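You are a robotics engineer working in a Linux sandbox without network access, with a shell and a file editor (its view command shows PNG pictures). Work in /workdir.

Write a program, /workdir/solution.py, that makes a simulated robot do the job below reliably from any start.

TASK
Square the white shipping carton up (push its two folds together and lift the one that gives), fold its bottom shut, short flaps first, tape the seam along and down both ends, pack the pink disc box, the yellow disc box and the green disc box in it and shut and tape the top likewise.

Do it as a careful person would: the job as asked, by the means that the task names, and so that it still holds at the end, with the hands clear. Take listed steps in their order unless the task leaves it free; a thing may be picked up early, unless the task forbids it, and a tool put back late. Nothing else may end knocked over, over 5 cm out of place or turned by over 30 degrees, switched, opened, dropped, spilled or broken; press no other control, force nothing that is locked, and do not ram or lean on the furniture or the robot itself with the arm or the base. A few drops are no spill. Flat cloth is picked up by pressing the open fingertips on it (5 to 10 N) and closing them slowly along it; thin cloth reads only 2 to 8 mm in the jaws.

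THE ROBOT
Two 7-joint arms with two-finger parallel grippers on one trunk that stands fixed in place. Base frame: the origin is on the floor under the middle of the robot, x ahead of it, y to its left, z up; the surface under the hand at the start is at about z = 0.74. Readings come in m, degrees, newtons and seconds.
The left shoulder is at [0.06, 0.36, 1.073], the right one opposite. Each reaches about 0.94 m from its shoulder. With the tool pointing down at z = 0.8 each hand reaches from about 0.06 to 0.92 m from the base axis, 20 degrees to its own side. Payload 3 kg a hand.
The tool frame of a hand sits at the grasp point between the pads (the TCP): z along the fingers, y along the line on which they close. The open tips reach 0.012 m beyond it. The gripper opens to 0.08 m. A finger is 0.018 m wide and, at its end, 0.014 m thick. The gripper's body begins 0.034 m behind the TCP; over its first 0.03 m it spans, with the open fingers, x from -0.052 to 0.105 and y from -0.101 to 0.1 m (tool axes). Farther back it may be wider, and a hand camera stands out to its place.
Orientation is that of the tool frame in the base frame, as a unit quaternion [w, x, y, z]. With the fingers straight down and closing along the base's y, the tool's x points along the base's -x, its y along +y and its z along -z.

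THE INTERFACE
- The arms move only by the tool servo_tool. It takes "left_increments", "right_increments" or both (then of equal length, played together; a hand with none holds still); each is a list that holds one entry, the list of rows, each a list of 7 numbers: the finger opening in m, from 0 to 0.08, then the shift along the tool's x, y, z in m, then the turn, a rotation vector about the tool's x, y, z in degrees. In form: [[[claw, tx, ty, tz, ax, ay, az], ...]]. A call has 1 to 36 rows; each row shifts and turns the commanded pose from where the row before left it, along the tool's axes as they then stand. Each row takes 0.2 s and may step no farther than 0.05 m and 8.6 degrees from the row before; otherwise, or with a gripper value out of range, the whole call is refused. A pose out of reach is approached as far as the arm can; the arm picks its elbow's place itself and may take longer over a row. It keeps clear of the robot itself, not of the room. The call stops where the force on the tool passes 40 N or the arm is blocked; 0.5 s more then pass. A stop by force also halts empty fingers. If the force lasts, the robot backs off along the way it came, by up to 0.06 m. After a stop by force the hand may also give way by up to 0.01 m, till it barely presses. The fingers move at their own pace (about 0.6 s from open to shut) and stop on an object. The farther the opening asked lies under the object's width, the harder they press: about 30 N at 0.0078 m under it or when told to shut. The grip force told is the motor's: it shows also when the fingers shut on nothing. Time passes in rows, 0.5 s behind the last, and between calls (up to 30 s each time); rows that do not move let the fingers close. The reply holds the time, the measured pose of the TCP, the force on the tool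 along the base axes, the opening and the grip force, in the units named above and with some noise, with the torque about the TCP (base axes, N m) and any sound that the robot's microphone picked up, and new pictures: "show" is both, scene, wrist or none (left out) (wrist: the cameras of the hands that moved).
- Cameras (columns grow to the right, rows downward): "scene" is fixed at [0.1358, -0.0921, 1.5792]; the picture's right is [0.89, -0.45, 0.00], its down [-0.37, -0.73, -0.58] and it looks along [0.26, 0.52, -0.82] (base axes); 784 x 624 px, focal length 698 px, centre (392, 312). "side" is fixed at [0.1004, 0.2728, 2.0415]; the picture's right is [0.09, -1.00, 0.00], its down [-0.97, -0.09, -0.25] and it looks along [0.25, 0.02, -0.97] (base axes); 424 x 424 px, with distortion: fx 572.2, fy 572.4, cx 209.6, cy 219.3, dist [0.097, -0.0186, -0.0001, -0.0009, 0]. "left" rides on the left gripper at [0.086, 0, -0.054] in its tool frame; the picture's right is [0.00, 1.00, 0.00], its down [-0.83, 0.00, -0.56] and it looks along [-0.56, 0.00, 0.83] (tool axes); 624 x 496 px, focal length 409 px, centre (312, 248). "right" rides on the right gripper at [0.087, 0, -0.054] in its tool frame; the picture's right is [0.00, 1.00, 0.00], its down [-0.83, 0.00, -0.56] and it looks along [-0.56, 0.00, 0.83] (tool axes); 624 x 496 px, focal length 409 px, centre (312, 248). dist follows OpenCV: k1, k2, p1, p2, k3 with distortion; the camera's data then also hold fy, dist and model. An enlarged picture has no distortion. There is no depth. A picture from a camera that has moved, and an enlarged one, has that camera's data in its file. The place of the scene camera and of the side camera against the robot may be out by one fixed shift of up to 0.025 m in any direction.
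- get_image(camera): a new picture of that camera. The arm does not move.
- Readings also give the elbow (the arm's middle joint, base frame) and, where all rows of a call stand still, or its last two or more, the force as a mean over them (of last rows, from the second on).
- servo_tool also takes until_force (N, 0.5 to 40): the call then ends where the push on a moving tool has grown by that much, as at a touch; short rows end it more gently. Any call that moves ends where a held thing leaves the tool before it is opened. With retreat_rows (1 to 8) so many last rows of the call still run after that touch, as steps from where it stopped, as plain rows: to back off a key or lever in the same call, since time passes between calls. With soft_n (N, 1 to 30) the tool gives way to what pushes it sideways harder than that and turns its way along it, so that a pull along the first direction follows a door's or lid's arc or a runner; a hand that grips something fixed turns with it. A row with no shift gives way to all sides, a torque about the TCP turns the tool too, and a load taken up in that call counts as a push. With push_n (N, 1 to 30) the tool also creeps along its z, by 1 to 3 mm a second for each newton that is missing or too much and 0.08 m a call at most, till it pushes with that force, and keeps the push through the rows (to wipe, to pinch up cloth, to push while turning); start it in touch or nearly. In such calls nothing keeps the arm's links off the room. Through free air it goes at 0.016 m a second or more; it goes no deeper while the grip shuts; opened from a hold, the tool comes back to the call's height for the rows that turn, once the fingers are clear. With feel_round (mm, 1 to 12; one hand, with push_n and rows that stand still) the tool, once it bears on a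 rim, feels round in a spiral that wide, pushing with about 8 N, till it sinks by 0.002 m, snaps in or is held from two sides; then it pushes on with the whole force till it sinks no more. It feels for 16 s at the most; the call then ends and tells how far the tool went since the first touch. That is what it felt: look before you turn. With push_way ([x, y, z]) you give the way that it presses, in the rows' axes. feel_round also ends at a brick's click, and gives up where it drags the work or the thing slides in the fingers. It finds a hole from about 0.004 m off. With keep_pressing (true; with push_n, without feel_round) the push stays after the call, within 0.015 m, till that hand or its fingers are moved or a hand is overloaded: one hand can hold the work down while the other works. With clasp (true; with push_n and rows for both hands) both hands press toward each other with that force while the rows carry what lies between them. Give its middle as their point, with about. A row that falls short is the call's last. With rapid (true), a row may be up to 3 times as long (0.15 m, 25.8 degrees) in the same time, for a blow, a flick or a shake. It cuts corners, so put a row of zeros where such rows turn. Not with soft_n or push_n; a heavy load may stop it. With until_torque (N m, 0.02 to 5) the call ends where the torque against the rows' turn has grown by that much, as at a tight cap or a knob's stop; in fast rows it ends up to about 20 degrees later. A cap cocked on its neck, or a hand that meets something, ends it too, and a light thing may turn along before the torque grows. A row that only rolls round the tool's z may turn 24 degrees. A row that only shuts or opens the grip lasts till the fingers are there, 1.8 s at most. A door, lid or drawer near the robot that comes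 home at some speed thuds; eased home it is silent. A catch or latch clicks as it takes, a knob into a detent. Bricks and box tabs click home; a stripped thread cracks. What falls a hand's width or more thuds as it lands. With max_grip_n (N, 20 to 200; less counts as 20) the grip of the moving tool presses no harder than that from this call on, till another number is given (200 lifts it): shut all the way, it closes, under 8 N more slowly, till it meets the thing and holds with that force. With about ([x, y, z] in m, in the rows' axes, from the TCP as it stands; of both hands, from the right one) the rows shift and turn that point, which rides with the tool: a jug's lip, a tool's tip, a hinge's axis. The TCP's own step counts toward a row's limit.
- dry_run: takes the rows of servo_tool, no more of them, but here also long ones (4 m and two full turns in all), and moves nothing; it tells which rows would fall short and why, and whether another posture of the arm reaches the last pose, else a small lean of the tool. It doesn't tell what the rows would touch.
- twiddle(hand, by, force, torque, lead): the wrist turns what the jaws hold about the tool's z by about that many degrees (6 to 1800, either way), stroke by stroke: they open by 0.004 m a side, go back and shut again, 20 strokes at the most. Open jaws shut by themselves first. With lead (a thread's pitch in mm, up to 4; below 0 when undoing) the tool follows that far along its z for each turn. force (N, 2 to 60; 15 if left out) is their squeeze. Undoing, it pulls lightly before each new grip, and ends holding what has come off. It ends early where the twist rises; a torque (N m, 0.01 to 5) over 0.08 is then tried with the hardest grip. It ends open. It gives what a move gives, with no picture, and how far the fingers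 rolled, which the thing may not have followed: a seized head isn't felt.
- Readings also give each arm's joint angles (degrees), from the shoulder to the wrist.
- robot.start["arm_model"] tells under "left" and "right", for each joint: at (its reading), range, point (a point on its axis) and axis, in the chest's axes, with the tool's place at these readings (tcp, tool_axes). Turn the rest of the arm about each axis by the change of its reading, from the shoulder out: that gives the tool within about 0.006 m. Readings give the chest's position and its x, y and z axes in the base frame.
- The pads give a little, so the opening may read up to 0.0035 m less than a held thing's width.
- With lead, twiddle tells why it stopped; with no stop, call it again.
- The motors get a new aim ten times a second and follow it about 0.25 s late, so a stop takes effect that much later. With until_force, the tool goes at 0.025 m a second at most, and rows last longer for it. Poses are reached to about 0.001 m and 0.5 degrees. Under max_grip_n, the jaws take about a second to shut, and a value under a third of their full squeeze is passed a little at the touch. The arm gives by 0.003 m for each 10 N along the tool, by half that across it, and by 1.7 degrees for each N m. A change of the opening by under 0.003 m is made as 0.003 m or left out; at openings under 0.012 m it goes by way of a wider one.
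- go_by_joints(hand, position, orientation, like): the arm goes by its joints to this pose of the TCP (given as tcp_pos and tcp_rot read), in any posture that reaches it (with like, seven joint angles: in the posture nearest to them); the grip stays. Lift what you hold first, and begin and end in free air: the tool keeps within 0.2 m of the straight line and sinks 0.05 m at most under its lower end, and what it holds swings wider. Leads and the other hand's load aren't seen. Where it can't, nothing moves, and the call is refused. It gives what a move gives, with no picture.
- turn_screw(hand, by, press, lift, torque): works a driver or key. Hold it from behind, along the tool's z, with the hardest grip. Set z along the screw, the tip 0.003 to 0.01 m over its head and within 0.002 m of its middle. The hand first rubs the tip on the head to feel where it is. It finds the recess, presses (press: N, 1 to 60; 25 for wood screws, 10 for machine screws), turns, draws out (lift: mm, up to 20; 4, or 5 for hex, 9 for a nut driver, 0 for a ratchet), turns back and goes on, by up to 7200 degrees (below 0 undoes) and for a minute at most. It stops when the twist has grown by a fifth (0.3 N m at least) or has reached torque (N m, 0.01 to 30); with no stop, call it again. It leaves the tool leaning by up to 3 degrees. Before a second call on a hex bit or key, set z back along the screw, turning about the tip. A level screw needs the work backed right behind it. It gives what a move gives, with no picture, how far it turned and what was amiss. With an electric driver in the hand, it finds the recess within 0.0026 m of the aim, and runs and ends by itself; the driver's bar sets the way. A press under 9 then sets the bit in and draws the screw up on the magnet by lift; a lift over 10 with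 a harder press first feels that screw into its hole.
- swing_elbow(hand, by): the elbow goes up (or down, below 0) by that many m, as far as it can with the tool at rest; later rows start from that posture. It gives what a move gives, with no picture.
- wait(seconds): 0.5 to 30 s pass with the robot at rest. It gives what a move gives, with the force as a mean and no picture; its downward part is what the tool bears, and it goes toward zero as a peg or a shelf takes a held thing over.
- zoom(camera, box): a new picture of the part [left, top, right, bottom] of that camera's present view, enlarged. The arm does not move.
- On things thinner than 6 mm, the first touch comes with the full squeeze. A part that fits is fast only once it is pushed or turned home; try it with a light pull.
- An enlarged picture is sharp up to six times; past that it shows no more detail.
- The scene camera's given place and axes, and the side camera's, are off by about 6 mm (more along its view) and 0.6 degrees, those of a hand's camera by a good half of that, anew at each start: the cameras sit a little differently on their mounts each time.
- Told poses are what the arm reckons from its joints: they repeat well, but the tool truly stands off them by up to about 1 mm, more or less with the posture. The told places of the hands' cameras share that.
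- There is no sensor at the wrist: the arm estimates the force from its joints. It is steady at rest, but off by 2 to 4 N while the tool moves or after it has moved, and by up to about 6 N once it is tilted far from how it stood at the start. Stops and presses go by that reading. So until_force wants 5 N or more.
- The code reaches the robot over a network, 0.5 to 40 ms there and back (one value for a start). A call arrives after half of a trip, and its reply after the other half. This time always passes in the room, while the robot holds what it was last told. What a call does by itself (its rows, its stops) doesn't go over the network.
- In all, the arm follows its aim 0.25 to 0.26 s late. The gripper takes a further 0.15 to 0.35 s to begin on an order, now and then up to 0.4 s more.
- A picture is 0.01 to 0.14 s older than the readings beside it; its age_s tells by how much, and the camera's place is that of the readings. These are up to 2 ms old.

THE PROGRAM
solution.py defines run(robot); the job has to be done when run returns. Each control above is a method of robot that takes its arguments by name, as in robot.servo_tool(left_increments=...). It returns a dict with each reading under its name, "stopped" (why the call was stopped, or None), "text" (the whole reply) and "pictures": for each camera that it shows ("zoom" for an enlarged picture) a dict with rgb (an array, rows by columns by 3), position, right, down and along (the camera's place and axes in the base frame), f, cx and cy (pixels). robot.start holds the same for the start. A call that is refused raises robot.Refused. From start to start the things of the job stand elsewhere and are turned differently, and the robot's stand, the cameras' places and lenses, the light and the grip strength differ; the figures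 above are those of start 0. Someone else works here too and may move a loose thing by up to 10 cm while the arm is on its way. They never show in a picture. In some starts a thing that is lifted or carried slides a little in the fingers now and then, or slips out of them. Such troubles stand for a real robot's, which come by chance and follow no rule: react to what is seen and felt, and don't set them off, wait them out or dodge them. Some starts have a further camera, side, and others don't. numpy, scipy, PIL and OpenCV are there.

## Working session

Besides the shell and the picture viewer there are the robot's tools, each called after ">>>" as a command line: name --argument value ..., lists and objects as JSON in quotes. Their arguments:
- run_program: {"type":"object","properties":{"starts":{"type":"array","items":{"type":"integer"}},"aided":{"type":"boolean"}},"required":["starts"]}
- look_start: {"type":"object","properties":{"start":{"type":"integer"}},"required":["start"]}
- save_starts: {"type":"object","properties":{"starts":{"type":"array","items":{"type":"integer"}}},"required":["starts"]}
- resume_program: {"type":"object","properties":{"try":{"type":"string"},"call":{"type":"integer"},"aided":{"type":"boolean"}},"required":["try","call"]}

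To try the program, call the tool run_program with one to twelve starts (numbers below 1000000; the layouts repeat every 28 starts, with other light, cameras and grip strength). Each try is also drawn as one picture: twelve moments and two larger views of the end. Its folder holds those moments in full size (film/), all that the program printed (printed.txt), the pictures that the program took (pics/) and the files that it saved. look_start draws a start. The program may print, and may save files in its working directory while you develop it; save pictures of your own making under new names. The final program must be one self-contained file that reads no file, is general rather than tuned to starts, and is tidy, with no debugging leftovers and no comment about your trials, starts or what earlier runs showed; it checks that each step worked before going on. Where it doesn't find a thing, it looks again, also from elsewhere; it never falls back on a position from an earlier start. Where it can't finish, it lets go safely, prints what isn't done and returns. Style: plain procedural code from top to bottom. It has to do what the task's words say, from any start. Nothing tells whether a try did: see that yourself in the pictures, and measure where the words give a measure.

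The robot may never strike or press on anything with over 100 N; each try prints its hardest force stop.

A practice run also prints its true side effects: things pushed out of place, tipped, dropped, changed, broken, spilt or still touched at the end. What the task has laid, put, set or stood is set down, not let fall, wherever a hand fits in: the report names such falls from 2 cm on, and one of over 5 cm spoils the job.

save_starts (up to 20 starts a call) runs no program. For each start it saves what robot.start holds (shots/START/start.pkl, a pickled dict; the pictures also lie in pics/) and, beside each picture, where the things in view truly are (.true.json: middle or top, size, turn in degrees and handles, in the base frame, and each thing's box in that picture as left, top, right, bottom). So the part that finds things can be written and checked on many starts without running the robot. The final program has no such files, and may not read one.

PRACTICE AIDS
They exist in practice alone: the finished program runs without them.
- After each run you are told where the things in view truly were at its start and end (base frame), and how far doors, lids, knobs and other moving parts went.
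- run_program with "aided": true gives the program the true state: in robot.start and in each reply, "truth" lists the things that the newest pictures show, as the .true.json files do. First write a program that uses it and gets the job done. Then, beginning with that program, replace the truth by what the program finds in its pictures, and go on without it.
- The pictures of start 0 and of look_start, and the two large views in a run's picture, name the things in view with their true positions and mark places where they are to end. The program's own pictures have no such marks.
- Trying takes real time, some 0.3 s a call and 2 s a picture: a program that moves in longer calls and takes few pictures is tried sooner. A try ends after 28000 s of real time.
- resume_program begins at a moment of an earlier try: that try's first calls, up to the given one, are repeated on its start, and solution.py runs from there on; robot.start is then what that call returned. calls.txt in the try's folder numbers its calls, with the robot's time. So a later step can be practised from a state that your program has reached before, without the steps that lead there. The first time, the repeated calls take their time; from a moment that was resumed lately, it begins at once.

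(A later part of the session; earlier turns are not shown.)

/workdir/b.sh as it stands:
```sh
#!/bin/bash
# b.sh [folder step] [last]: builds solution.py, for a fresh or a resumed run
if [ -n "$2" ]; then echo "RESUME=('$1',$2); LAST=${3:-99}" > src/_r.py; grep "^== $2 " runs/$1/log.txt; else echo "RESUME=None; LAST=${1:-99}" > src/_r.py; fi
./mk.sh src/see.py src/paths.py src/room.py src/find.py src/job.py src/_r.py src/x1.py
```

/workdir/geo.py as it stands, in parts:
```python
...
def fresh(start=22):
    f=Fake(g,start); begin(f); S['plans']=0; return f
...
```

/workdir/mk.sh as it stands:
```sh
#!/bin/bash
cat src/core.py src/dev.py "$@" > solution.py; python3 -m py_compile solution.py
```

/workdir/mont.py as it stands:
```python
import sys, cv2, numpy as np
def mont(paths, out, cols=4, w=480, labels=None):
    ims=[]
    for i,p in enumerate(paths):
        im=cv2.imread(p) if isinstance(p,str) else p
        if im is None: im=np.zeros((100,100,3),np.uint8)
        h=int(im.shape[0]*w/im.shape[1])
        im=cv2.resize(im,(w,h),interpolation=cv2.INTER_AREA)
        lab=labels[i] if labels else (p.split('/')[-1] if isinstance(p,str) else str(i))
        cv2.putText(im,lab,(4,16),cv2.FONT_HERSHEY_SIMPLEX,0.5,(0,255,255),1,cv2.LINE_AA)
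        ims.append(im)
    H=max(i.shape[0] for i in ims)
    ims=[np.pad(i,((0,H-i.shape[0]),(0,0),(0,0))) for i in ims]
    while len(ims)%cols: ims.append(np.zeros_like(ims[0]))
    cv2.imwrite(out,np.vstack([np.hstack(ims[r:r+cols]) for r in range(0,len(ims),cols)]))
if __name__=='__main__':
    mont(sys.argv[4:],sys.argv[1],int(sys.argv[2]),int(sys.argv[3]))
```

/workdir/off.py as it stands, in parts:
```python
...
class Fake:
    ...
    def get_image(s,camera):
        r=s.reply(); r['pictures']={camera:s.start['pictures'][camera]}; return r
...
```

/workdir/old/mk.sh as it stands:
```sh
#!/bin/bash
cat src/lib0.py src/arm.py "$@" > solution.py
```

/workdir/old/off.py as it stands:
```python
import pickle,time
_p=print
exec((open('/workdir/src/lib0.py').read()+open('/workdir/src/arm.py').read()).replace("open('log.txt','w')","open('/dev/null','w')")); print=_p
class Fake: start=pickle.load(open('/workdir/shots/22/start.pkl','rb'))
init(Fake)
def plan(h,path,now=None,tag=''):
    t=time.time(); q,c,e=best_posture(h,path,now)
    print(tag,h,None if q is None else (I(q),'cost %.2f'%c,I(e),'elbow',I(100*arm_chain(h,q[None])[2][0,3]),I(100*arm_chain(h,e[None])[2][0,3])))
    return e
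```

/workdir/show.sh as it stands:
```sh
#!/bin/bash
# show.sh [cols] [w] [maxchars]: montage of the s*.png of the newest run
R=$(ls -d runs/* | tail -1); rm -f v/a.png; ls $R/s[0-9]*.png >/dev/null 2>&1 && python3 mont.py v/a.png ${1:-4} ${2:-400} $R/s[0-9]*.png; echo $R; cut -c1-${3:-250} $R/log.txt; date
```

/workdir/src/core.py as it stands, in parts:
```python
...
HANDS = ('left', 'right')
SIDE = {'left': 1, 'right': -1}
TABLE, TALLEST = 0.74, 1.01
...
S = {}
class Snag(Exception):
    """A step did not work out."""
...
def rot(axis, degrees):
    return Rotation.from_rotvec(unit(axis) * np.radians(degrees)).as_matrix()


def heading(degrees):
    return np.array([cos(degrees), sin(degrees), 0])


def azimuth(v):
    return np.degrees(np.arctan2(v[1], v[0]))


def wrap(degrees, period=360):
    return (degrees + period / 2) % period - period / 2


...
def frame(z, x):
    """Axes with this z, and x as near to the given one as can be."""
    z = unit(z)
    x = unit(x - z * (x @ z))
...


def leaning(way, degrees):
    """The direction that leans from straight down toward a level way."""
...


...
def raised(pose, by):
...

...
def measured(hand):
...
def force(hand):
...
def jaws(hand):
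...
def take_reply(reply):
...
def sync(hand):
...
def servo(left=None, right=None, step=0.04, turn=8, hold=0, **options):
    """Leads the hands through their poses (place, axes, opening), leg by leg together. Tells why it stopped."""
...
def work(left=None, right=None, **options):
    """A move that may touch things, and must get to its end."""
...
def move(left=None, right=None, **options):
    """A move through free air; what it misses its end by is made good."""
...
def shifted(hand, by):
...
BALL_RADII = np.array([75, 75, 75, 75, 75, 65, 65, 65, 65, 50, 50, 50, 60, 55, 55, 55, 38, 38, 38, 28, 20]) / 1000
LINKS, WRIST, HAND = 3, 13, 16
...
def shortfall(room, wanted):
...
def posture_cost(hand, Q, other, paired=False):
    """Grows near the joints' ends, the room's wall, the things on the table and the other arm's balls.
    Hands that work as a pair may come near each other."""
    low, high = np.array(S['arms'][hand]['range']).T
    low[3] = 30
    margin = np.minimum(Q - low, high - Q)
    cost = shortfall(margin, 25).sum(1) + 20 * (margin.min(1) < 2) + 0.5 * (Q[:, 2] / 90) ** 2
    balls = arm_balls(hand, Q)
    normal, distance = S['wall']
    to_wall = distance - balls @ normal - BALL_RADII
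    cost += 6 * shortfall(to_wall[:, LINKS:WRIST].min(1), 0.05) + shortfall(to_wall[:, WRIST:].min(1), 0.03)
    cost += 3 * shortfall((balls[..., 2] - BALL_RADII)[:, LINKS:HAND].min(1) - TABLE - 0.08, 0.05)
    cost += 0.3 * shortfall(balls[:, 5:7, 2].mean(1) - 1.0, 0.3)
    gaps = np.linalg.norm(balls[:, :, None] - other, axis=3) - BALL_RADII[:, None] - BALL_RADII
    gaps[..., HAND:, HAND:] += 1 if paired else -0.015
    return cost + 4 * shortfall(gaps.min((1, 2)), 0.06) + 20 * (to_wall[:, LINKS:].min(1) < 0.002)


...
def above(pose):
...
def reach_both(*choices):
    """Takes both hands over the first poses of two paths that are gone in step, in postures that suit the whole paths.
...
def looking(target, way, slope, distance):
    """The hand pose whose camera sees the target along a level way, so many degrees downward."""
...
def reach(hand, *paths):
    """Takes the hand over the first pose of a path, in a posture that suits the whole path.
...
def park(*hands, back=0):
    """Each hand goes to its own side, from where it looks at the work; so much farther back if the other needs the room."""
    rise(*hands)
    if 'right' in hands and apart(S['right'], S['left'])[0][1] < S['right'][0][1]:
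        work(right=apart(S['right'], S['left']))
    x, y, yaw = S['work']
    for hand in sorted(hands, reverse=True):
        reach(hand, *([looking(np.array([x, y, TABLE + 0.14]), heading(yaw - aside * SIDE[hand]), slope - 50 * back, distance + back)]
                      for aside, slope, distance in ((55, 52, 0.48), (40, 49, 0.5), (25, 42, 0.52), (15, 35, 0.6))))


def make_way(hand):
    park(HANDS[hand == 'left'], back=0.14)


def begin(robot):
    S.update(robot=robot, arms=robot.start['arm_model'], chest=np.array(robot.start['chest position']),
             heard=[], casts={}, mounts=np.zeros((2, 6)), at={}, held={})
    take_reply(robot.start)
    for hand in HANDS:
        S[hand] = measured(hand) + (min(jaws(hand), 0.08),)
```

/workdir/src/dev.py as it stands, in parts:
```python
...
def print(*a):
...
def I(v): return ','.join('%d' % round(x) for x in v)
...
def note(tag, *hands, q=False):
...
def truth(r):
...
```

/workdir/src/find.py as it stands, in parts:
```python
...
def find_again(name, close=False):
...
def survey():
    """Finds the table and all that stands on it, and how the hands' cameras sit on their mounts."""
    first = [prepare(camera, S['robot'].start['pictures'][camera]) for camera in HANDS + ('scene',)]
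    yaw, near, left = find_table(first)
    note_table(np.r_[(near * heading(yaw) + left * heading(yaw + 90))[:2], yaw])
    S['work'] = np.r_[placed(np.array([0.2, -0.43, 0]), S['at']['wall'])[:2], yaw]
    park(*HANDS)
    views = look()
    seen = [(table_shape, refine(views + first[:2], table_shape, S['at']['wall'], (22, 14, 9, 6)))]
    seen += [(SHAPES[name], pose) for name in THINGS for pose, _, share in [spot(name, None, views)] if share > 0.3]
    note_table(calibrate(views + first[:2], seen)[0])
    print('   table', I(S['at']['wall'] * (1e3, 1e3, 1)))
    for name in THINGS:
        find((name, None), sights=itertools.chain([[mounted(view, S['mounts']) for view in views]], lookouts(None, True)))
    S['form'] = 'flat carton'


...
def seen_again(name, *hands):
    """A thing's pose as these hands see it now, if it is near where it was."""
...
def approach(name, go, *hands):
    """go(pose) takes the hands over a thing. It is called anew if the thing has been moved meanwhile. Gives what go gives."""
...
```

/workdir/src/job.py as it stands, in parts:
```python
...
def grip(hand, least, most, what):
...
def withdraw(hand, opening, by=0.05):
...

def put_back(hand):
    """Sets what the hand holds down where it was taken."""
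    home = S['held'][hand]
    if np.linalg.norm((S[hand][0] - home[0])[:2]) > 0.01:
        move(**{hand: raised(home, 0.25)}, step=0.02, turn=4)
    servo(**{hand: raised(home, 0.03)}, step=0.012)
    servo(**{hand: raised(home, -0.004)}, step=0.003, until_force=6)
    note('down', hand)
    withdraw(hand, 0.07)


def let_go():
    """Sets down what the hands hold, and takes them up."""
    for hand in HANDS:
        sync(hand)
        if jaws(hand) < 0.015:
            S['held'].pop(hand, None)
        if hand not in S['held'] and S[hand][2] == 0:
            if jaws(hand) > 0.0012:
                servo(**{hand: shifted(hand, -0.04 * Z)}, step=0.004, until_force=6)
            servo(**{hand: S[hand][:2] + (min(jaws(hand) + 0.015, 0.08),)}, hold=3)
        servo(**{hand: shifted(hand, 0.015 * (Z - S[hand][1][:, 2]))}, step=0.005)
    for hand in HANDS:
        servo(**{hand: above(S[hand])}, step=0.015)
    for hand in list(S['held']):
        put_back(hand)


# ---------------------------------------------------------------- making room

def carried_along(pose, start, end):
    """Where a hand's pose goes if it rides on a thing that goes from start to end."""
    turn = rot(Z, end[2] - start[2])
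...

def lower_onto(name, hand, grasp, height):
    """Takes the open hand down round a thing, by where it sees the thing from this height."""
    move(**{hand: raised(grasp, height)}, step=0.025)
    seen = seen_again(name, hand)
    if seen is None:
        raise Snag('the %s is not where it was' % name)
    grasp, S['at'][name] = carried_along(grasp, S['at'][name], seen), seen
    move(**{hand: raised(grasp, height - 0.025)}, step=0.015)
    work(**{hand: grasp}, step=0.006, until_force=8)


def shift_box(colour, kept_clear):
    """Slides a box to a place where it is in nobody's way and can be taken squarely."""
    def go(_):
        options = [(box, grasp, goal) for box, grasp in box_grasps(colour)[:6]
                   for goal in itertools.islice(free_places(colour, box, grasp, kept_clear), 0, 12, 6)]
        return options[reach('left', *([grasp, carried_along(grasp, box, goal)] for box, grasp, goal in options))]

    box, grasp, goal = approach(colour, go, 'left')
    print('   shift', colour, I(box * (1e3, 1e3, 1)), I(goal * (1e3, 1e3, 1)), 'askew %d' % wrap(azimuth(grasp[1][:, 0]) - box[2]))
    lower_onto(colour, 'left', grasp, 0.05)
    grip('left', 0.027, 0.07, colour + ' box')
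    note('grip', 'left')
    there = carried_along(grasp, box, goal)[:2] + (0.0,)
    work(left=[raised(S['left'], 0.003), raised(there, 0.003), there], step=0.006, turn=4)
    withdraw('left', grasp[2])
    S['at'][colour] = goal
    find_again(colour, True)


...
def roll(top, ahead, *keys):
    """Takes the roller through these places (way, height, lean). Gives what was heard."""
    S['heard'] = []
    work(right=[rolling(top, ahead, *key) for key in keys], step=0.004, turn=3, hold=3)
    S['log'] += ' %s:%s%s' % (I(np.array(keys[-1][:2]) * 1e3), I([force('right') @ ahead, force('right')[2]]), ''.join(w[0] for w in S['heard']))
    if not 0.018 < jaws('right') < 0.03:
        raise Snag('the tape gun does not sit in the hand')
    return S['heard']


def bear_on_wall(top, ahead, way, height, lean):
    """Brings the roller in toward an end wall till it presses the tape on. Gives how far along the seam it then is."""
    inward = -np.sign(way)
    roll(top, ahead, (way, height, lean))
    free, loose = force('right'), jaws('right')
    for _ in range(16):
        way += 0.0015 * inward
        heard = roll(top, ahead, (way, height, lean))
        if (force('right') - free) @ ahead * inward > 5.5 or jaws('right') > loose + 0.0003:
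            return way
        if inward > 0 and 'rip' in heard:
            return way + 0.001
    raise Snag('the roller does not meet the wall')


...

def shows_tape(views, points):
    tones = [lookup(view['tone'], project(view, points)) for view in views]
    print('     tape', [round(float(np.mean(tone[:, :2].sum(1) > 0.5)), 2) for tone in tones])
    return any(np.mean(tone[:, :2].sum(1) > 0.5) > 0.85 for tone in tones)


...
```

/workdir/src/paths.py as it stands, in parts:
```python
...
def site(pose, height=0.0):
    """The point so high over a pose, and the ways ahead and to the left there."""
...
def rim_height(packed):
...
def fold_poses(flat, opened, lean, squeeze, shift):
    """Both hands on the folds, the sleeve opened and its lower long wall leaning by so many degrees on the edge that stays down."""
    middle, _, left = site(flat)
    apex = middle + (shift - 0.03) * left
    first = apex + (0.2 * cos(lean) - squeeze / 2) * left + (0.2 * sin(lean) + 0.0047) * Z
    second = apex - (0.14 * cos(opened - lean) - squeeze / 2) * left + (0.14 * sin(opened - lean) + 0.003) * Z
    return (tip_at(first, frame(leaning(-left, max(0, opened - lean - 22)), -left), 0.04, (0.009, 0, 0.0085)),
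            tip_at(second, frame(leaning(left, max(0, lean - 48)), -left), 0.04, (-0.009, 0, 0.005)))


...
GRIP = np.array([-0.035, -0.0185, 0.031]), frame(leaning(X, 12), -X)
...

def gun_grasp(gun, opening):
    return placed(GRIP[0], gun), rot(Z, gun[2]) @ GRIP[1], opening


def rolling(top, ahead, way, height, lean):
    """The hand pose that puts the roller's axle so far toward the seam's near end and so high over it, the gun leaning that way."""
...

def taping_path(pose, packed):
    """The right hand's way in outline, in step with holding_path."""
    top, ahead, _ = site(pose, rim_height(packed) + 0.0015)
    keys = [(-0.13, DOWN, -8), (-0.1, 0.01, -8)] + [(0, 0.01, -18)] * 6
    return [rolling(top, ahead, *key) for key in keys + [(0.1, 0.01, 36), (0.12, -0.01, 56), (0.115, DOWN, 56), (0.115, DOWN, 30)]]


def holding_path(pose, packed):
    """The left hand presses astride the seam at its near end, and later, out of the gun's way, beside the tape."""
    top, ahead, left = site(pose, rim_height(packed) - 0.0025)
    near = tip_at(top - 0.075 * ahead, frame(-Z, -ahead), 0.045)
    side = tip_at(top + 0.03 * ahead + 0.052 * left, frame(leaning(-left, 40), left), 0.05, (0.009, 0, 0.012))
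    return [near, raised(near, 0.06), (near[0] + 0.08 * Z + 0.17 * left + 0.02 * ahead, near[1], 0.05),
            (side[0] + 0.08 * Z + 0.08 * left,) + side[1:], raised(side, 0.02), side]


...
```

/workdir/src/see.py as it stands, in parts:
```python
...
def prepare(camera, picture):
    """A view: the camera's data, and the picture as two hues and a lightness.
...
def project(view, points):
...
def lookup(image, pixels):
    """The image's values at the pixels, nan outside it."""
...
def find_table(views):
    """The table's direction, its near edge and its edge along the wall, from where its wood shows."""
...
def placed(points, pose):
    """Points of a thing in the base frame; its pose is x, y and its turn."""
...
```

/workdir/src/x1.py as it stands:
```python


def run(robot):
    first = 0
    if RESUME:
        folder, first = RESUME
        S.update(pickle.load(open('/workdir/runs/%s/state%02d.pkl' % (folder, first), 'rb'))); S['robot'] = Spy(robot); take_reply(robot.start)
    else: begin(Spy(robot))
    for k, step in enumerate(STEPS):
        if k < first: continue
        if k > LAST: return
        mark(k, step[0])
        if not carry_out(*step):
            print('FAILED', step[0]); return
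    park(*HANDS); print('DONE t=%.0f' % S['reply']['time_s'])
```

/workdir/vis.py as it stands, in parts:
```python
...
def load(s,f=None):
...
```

View /workdir/v/a.png

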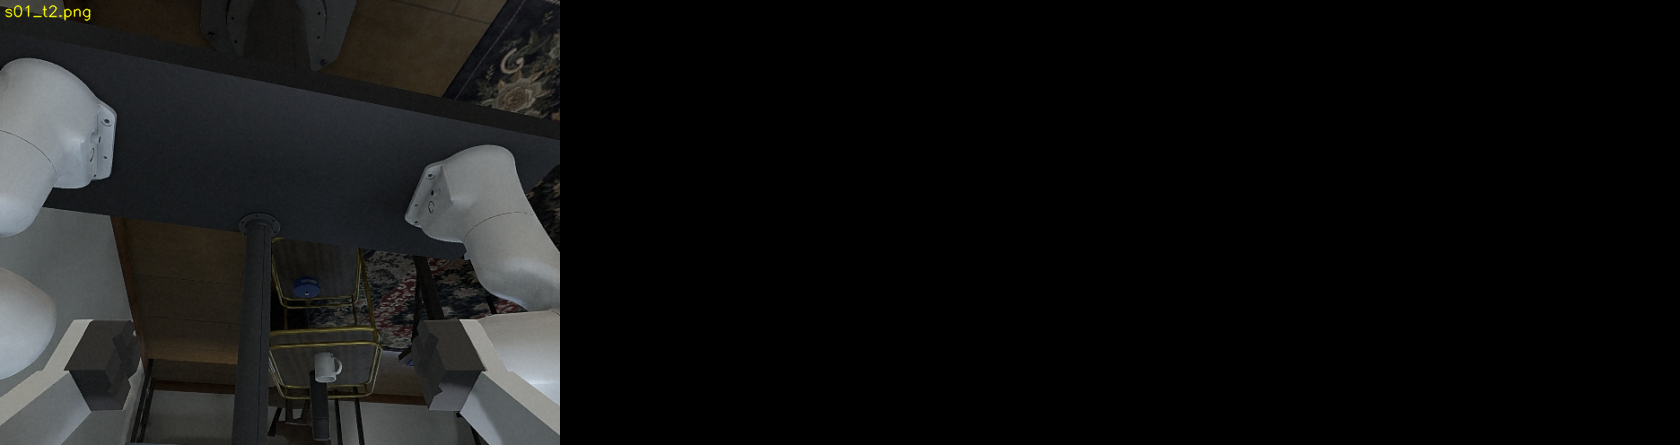

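```bash
cd /workdir; cat > t16.py <<'EOF'
import os; os.environ['OMP_NUM_THREADS']='1'
from geo import *
import cv2,pickle,json,glob
from mont import mont
ims=[];lab=[]
names=set()
for s in range(28):
    f=fresh(s); st=f.start; S['casts']={}; S['mounts']=np.zeros((2,6))
    V=[dict(prepare(c,st['pictures'][c]),rgb=st['pictures'][c]['rgb']) for c in ('scene','left','right')]
    yaw,near,left=find_table(V); corner=near*heading(yaw)+left*heading(yaw+90)+TABLE*Z
    a,b=np.meshgrid(np.arange(0.65,-0.05,-0.004),np.arange(0.3,1.3,0.004),indexing='ij')
    P=corner+a[...,None]*heading(yaw)-b[...,None]*heading(yaw+90)
    im=np.zeros(a.shape+(3,),np.float32)
    for v in (V[0],V[1],V[2]):
        rgb=v['rgb'].astype(np.float32).copy()
        if v['camera']!='scene': rgb[378:]=np.nan
        t=lookup(rgb,project(v,P)); ok=~np.isnan(t).any(2); im[ok]=t[ok]
    ims.append(np.uint8(im[:,:,::-1])); lab.append('%d yaw %d'%(s,yaw))
    for fn in glob.glob('shots/%d/pics/*.true.json'%s):
        J=json.load(open(fn)); J=J if isinstance(J,list) else J.get('things',[])
        for t in J:
            if not any(k in t['name'] for k in ('carton','disc box','gun','leaflet')): names.add((s,t['name'],tuple(t.get('size',())),tuple(np.round(((np.array(t.get('centre',t.get('top')))-corner)@rot(Z,yaw))[:2],2))))
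mont(ims,'v/a.png',7,250,lab); print(names)
EOF
./b.sh; python3 t16.py
```

```text
set()
```

View /workdir/v/a.png

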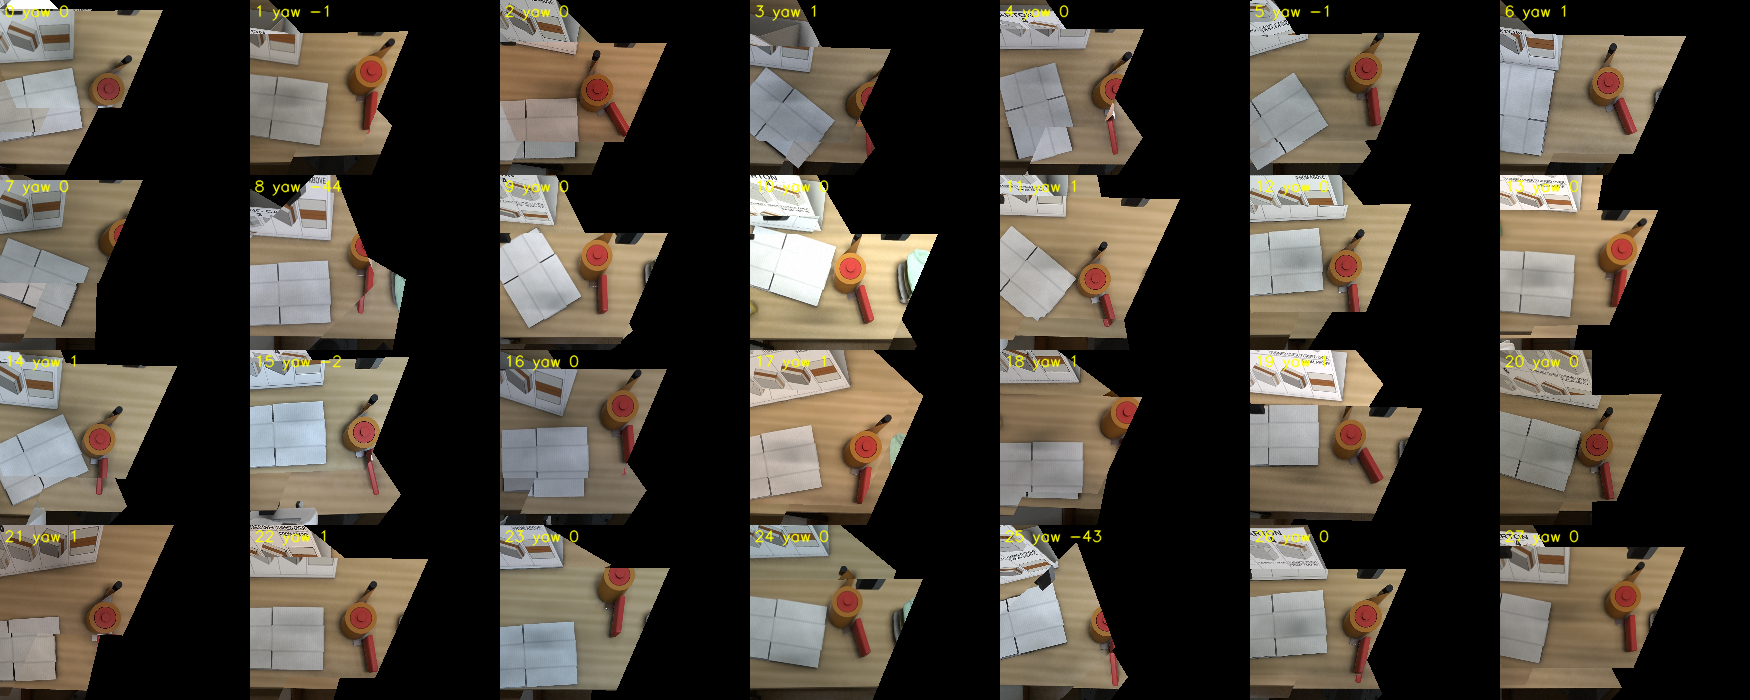

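```bash
cd /workdir; cp -r src old/src074; python3 - <<'EOF'
import re
def sub(f,a,b,n=1):
    t=open('src/'+f+'.py').read(); assert t.count(a)>=1,(f,a); open('src/'+f+'.py','w').write(t.replace(a,b) if n==0 else t.replace(a,b,n))
def between(f,a,b,new):
    t=open('src/'+f+'.py').read(); i=t.index(a); j=t.index(b,i); open('src/'+f+'.py','w').write(t[:i]+new+t[j:])
# squaring: the right fingers lean under their fold
sub('paths',"frame(leaning(left, max(0, lean - 48)), -left)","frame(leaning(left, min(0.55 * lean, 30, 20 + (opened - lean) / 2)), -left)")
# gun
between('paths',"GRIP = ","def gun_grasp","""GRIP = np.array([-0.031, -0.0185, 0.032]), frame(leaning(X, -12), -X)
WALL_HEIGHTS = (-0.008, -0.025, -0.04)
DOWN = WALL_HEIGHTS[-1]


""")
sub('paths',"""def gun_grasp(gun, opening):
    return placed(GRIP[0], gun), rot(Z, gun[2]) @ GRIP[1], opening
""","""def gun_grasp(gun):
    return placed(GRIP[0] - 0.008 * X, gun), rot(Z, gun[2]) @ GRIP[1], 0.046
""")
between('paths',"def taping_path","def holding_path",'''def taping_path(pose, packed):
    """The right hand's way in outline, in step with holding_path."""
    top, ahead, _ = site(pose, rim_height(packed) + 0.0015)
    keys = [(-0.13, DOWN, 5), (-0.1, 0.01, 5)] + [(0, 0.01, -18)] * 6
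    return [rolling(top, ahead, *key) for key in keys + [(0.1, 0.01, 36), (0.12, -0.01, 76), (0.115, DOWN, 76), (0.115, DOWN, 30)]]


''')
# low links
sub('core',"""    cost += 3 * shortfall((balls[..., 2] - BALL_RADII)[:, LINKS:HAND].min(1) - TABLE - 0.08, 0.05)
""","""    cluttered = (hand == 'left') | (to_wall > S['lane']) & ((balls - S['corner']) @ S['inward'] > -BALL_RADII)
    cost += 3 * shortfall((balls[..., 2] - BALL_RADII - TABLE - 0.09 * cluttered)[:, LINKS:HAND].min(1), 0.04)
""")
sub('core',"heard=[], casts={},","heard=[], lane=0, casts={},")
sub('find',"    S['form'] = 'flat carton'\n","    S['form'], S['lane'] = 'flat carton', S['wall'][1] - placed(0 * Z, S['at']['tape gun']) @ S['wall'][0]\n")
# parking
between('core',"        reach(hand, *([looking(np.array([x, y, TABLE + 0.14])","def make_way","""        reach(hand, *([looking(np.array([x, y, TABLE + 0.14]), heading(yaw - aside * SIDE[hand]), slope - 50 * more, distance + more)]
                      for more in sorted({back, back / 2, 0}, reverse=True)
                      for aside, slope, distance in ((55, 52, 0.48), (40, 49, 0.5), (70, 55, 0.48), (25, 42, 0.52), (15, 35, 0.6))))


""")
between('job',"def put_back","# ---------------------------------------------------------------- making room",'''def put_back(hand):
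    """Sets what the hand holds down where it was taken."""
    home = S['held'][hand]
    if np.linalg.norm((S[hand][0] - home[0])[:2]) > 0.01:
        reach(hand, [home])
    servo(**{hand: raised(home, 0.03)}, step=0.012)
    servo(**{hand: raised(home, -0.004)}, step=0.003, until_force=6)
    note('down', hand)
    withdraw(hand, 0.05)


def let_go():
    """Sets down what the hands hold, and takes them up. A hand that holds the carton down is the last to leave."""
    for hand in HANDS:
        sync(hand)
        if jaws(hand) < 0.015:
            S['held'].pop(hand, None)
    for hand in list(S['held']):
        servo(**{hand: above(S[hand])}, step=0.01)
    for hand in HANDS:
        if hand not in S['held'] and S[hand][2] == 0:
            if jaws(hand) > 0.0012:
                servo(**{hand: shifted(hand, -0.04 * Z)}, step=0.004, until_force=6)
            servo(**{hand: S[hand][:2] + (min(jaws(hand) + 0.015, 0.08),)}, hold=3)
        servo(**{hand: shifted(hand, 0.015 * (Z - S[hand][1][:, 2]))}, step=0.005)
    for hand in HANDS:
        servo(**{hand: above(S[hand])}, step=0.015)
    for hand in list(S['held']):
        put_back(hand)


''')
between('job',"def lower_onto","def shift_box",'''def lower_onto(name, hand, grasp, peek):
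    """Takes the open hand down round a thing, by where it sees the thing from so far off the grasp."""
    move(**{hand: (grasp[0] + peek,) + grasp[1:]}, step=0.025)
    seen = seen_again(name, hand)
    if seen is None:
        raise Snag('the %s is not where it was' % name)
    grasp, S['at'][name] = carried_along(grasp, S['at'][name], seen), seen
    move(**{hand: raised(grasp, min(peek[2] - 0.025, 0.045))}, step=0.015)
    work(**{hand: grasp}, step=0.006, until_force=8)


''')
sub('job',"grasp, 0.05)\n    grip(","grasp, 0.05 * Z)\n    grip(",0)
between('job',"def bear_on_wall","def shows_tape",'''def press_on(top, ahead, key, inward, free):
    """Takes the roller to a place, and inward from there till tape is heard to come off or it presses hard. Gives that place."""
    key, inward = np.array(key), np.array(inward)
    for _ in range(16):
        if 'rip' in roll(top, ahead, key) or (force('right') - free[0]) @ (inward[0] * ahead - inward[1] * Z) > 8 \\
                or jaws('right') > free[1] + 0.001:
            return key
        key[:2] += 0.0015 * inward
    raise Snag('the roller does not meet the carton')


def tape_wall(top, ahead, way, heights, lean):
    roll(top, ahead, (way, heights[0], lean))
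    free, inward = (force('right'), jaws('right')), -np.sign(way)
    for height in heights:
        way = press_on(top, ahead, (way, height, lean), (inward, 0), free)[0]
    return way


def run_tape(top, ahead, holding):
    """Up the far end, along the seam and down the near end, where tipping the gun back cuts the tape."""
    S['log'] = '   '
    move(right=[rolling(top, ahead, -0.13, 0.03, 5), rolling(top, ahead, -0.126, DOWN, 5)], step=0.01)
    way = tape_wall(top, ahead, -0.119, WALL_HEIGHTS[::-1], 5)
    roll(top, ahead, (way - 0.004, 0.005, 5), (way, 0.016, 5), (-0.094, 0.016, 3))
    free = force('right'), jaws('right')
    height = press_on(top, ahead, (-0.094, 0.0135, 3), (0, -1), free)[1] - 0.001
    for way in (-0.078, -0.055, -0.03, 0, 0.03, 0.06, 0.094):
        roll(top, ahead, (way, height, np.interp(way, (-0.094, 0, 0.094), (3, -18, 34))))
        height += np.clip(0.0002 * (force('right')[2] - free[0][2] - 8), -0.001, 0.002)
        if way == 0:
            work(left=holding[1:5], step=0.02)
            work(left=holding[5], step=0.004, hold=2)
    roll(top, ahead, (0.103, height + 0.002, 42), (0.114, 0.01, 56), (0.121, 0.002, 70))
    way = tape_wall(top, ahead, 0.119, WALL_HEIGHTS, 76)
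    for lean in range(48, 19, -4):
        if 'snap' in roll(top, ahead, (way + 0.002, DOWN, lean)):
            break
    else:
        raise Snag('the tape is not cut')
    print(S.pop('log'))
    work(right=[rolling(top, ahead, 0.135, DOWN + 0.008, lean), rolling(top, ahead, 0.145, 0.06, lean)], step=0.012)


def take_gun(grasp):
    """Takes the gun by the handle with a finger against the roll, which keeps it from turning in the hand."""
    lower_onto('tape gun', 'right', grasp, 0.11 * Z + 0.05 * heading(S['at']['tape gun'][2]))
    work(right=shifted('right', 0.011 * heading(S['at']['tape gun'][2])), step=0.002, hold=1)
    grip('right', 0.019, 0.025, 'tape gun')
    S['held']['right'] = S['right']
    work(right=raised(S['right'], 0.02), step=0.005)
    gun_check()
    work(right=raised(S['right'], 0.25), step=0.012)


def tape_seam(packed):
    def go(pose):
        top, ahead, left = site(pose, rim_height(packed) + 0.0015)
        grasp, holding = gun_grasp(S['at']['tape gun']), holding_path(pose, packed)
        beside = [rolling(top - 0.17 * left, ahead, way, 0.06, lean) for way, lean in ((0.12, 25), (-0.11, 5))]
        reach_both((holding[:1] * 5 + holding + holding[-1:] * 7,
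                    [grasp, raised(grasp, 0.27), beside[1]] + taping_path(pose, packed) + beside + [raised(grasp, 0.27)]))
        return top, ahead, grasp, holding, beside

    find_again('tape gun')
    top, ahead, grasp, holding, beside = approach(S['form'], go, 'left')
    move(left=raised(holding[0], 0.06))
    work(left=holding[0], step=0.005, hold=2)
    take_gun(grasp)
    move(right=beside[1], step=0.02, turn=4)
    run_tape(top, ahead, holding)
    work(left=raised(holding[-1], 0.06), step=0.01)
    work(right=beside + [raised(S['held']['right'], 0.27)], step=0.02, turn=4)
    put_back('right')


''')
sub('job',"''.join(w[0] for w in S['heard']))","('g%d' % (jaws('right') * 1e4 % 100) if jaws('right') > 0.022 else '') + ''.join(w[0].upper() for w in S['heard']))")
sub('job',"I([force('right') @ ahead, force('right')[2]])","I([force('right') @ ahead] if abs(keys[-1][0]) > 0.1 else [force('right')[2]])")
sub('job',"I(np.array(keys[-1][:2]) * 1e3)","I(np.array(keys[-1][:2]) * 1e3).replace('-', '')")
open('src/dev.py','a').write('''def gun_check():
    if not S.get('guncheck'): return
    t = truth(S['robot'].get_image(camera='right')).get('red tape gun')
    if t: print('   gun: tcp in gun axes', np.round((measured('right')[0] - t['centre']) @ rot(Z, t['yaw']) * 1e3 + (0, 0, 29), 1), 'tilt', t['tilt'], 'yaw off', round(wrap(azimuth(-S['right'][1][:, 0]) - t['yaw']), 1), 'grip', S['reply']['right_finger_force'], 'told', np.round((S['right'][0] - placed(0 * Z, S['at']['tape gun'])) @ rot(Z, S['at']['tape gun'][2]) * 1e3, 1))
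S['guncheck'] = 1
''')
sub('x1',"take_reply(robot.start)\n","take_reply(robot.start)\n        if 'lane' not in S: S['lane'] = S['wall'][1] - placed(0 * Z, S['at']['tape gun']) @ S['wall'][0]\n")
EOF
./b.sh 066_start9 6 6
```

```text
== 6 tape the bottom t=328 call=113 g=15 cpu=43
```

>>> resume_program --try "066_start9" --call 113 --aided true

```text
start 9: the program ran to its end; ended at 507 s after 79 calls; force stops 0; side effects: none; picture: runs/076_start9/film.png
truly, at the start (base frame, m): disc box middle [0.486, 0.357, 0.778], turned 166.0 degrees; white shipping carton inside top [0.646, 0.228, 0.813], turned -149.0 degrees; disc box middle [0.608, 0.516, 0.778], turned -154.0 degrees; disc box middle [0.692, 0.419, 0.778], turned 119.0 degrees; white shipping carton right wall middle [0.524, 0.101, 0.744], turned to 2.0 degrees (shut 90.0, open 0.0); white shipping carton right bottom flap middle [0.481, 0.171, 0.744], turned to -0.0 degrees (shut 90.0, open 0.0); white shipping carton back wall middle [0.549, 0.117, 0.75], turned to 178.0 degrees (shut 90.0, open 0.0); white shipping carton right top flap middle [0.566, 0.031, 0.744], turned to -0.0 degrees (shut 90.0, open 0.0); white shipping carton back bottom flap middle [0.505, 0.19, 0.75], turned to 0.0 degrees (shut 90.0, open 0.0); white shipping carton back top flap middle [0.594, 0.044, 0.75], turned to 0.0 degrees (shut 90.0, open 0.0); white shipping carton front bottom flap middle [0.624, 0.263, 0.741], turned to 0.0 degrees (shut 90.0, open 0.0); red tape gun middle [0.611, -0.092, 0.769], turned 2.0 degrees; white shipping carton left bottom flap middle [0.652, 0.275, 0.747], turned to 0.0 degrees (shut 90.0, open 0.0); white shipping carton front top flap middle [0.713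, 0.117, 0.741], turned to 0.0 degrees (shut 90.0, open 0.0); white shipping carton left wall middle [0.694, 0.205, 0.747], turned to 2.0 degrees (shut 90.0, open 0.0)
truly, at the end (base frame, m): white shipping carton middle [0.551, 0.154, 0.86], turned -174.0 degrees; disc box middle [0.447, 0.357, 0.778], turned 166.0 degrees; white shipping carton inside top [0.558, 0.083, 0.905], turned -174.0 degrees; disc box middle [0.608, 0.516, 0.778], turned -154.0 degrees; disc box middle [0.692, 0.419, 0.778], turned 119.0 degrees; white shipping carton left bottom flap middle [0.623, 0.089, 0.907], turned to 89.9 degrees (shut 90.0, open 0.0); white shipping carton left wall middle [0.659, 0.093, 0.86], turned to 89.8 degrees (shut 90.0, open 0.0); white shipping carton front bottom flap middle [0.554, 0.119, 0.91], turned to 90.3 degrees (shut 90.0, open 0.0); white shipping carton back bottom flap middle [0.561, 0.047, 0.91], turned to 90.0 degrees (shut 90.0, open 0.0); white shipping carton right bottom flap middle [0.492, 0.076, 0.907], turned to 89.9 degrees (shut 90.0, open 0.0); white shipping carton back wall middle [0.565, 0.012, 0.86], turned to 90.2 degrees (shut 90.0, open 0.0); white shipping carton left top flap middle [0.659, 0.093, 0.778], turned to 0.0 degrees (shut 90.0, open 0.0); leaflet middle [0.935, 0.271, 0.873], turned -94.0 degrees; white shipping carton right wall middle [0.457, 0.073, 0.86], turned to 89.8 degrees (shut 90.0, open 0.0); white shipping carton front top flap middle [0.551, 0.153, 0.775], turned to 1.7 degrees (shut 90.0, open 0.0); white shipping carton back top flap middle [0.565, 0.012, 0.775], turned to 0.9 degrees (shut 90.0, open 0.0)
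truly, parts that move: white shipping carton right wall turns from 90 (shut) to 0 (open) degrees: 2 at the start, 2 to 131.2 on the way, 89.8 at the end; white shipping carton right bottom flap turns from 90 (shut) to 0 (open) degrees: -0 at the start, -0 to 106.6 on the way, 89.9 at the end; white shipping carton back wall turns from 90 (shut) to 0 (open) degrees: 178 at the start, 48.8 to 178 on the way, 90.2 at the end; white shipping carton right top flap turns from 90 (shut) to 0 (open) degrees: -0 at the start, -0 to 1.2 on the way, 1 at the end; white shipping carton back bottom flap turns from 90 (shut) to 0 (open) degrees: 0 at the start, -1.5 to 90.3 on the way, 90 at the end; white shipping carton back top flap turns from 90 (shut) to 0 (open) degrees: 0 at the start, 0 to 2 on the way, 0.9 at the end; white shipping carton front bottom flap turns from 90 (shut) to 0 (open) degrees: 0 at the start, -1.5 to 90.3 on the way, 90.3 at the end; white shipping carton left bottom flap turns from 90 (shut) to 0 (open) degrees: 0 at the start, 0 to 107 on the way, 89.9 at the end
```

```bash
cd /workdir; ./show.sh 2 700 750
```

```text
runs/076_start9
== 6 tape the bottom t=328 call=113 g=15 cpu=0
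  see tapegun 608,-91,1 q0.63 
   reach right rank 1.6 s 25,2,-12,110,3,79,11 -> 33,11,-9,106,7,74,20 
   reach left rank 1.7 s -1,-10,33,124,6,64,35 -> 9,13,8,129,63,40,-119 
  again stanslee 555,83,5,0,86,82,53,51 q0.81 err -1,1,0
  again tapegun 609,-92,1 q0.88 err -2,0,-1
   gun: tcp in gun axes [-31.5 -17.5  34.1] tilt 1 yaw off 0.4 grip 21.6 told [-28.  -18.5  52. ]
     !! t=465.6 heard: snap
    119,40:-1 119,40:-1 118,40:1 116,40:1 114,40:2 113,40:4g22 111,40:3g22R 111,25:1g22R 111,8:3g22 110,8:2g22R 94,16:-6 94,14:-4 94,12:0R 78,11:4R 55,11:1R 30,11:2R 0,12:-3R 30,11:2RR 60,11:3R 94,11:0RR 121,2:-1 119,8:-1 119,8:-1 118,8:-2 116,8:-1 114,8:-1 113,8:-2 111,8:-4 110,8:-5R 110,25:-4R 110,40:-4 108,40:-7R 110,40:-1g22 110,40:-1g22 110,40:0g22 110,40:0g22 110,40:-1g22 110,40:-6g25S
[down] t=489.3 | R p=580,-112,774 e=0,0,0 F=0,2,-1 g=21.8
  see stanslee 556,83,6,0,90,90,71,71 q0.48 err -2,0,0
     truth  fbf=90 bbf=90 rbf=90 lbf=90 rw=90 | C 551,154,860 yaw -174 tilt 90
     tape [1.0, 1.0]
     tape [0.8, 0.93]
     tape [1.0]
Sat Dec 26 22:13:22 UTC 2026
```

```bash
cd /workdir; ls; wc -l src/*.py; cat b.sh mk.sh rep.sh show.sh
```

```text
__pycache__
b.sh
geo.py
gv.py
kin.py
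lay.py
mk.sh
mont.py
off.py
old
ortho.py
pics
rep.sh
runs
shots
show.sh
solution.py
src
start0
t1.py
t10.py
t11.py
t12.py
t13.py
t14.py
t15.py
t16.py
t2.py
t3.py
t4.py
t5.py
t6.py
t7.py
t8.py
t9.py
v
vis.py
    1 src/_r.py
  417 src/core.py
   92 src/dev.py
  115 src/find.py
  459 src/job.py
  151 src/paths.py
  208 src/room.py
  328 src/see.py
   31 src/truth.py
   16 src/x1.py
    8 src/x2.py
 1826 total
#!/bin/bash
# b.sh [folder step] [last]: builds solution.py, for a fresh or a resumed run
if [ -n "$2" ]; then echo "RESUME=('$1',$2); LAST=${3:-99}" > src/_r.py; grep "^== $2 " runs/$1/log.txt; else echo "RESUME=None; LAST=${1:-99}" > src/_r.py; fi
./mk.sh src/see.py src/paths.py src/room.py src/find.py src/job.py src/_r.py src/x1.py
#!/bin/bash
cat src/core.py src/dev.py "$@" > solution.py; python3 -m py_compile solution.py
#!/bin/bash
# rep.sh [run number]: the troubles in each try of the newest (or that) run
N=${1:-$(ls runs | tail -1 | cut -c1-3)}
for d in $(ls -dv runs/${N}_*); do echo "## $d: $(grep -E '^(DONE|FAILED)' $d/log.txt) $(grep '^==' $d/log.txt | tail -1 | cut -d' ' -f2) $(grep -E '^   (work|flat) ' $d/log.txt | awk '{printf "%s %s %s ", $1,$2,$3}')"; grep -E "SNAG|!!|shift|snag\]" $d/log.txt | grep -v "heard: snap" | sed -e 's/Trouble while trying to //; s/(the readings are from after the stop)//; s/the force on the tool passed its limit at//; s/out of reach, approached as far as the arm can//; s/; the command.*//' | awk '!s[$0]++' | cut -c1-${2:-190} | head -${3:-6}; done; date
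#!/bin/bash
# show.sh [cols] [w] [maxchars]: montage of the s*.png of the newest run
R=$(ls -d runs/* | tail -1); rm -f v/a.png; ls $R/s[0-9]*.png >/dev/null 2>&1 && python3 mont.py v/a.png ${1:-4} ${2:-400} $R/s[0-9]*.png; echo $R; cut -c1-${3:-250} $R/log.txt; date
```

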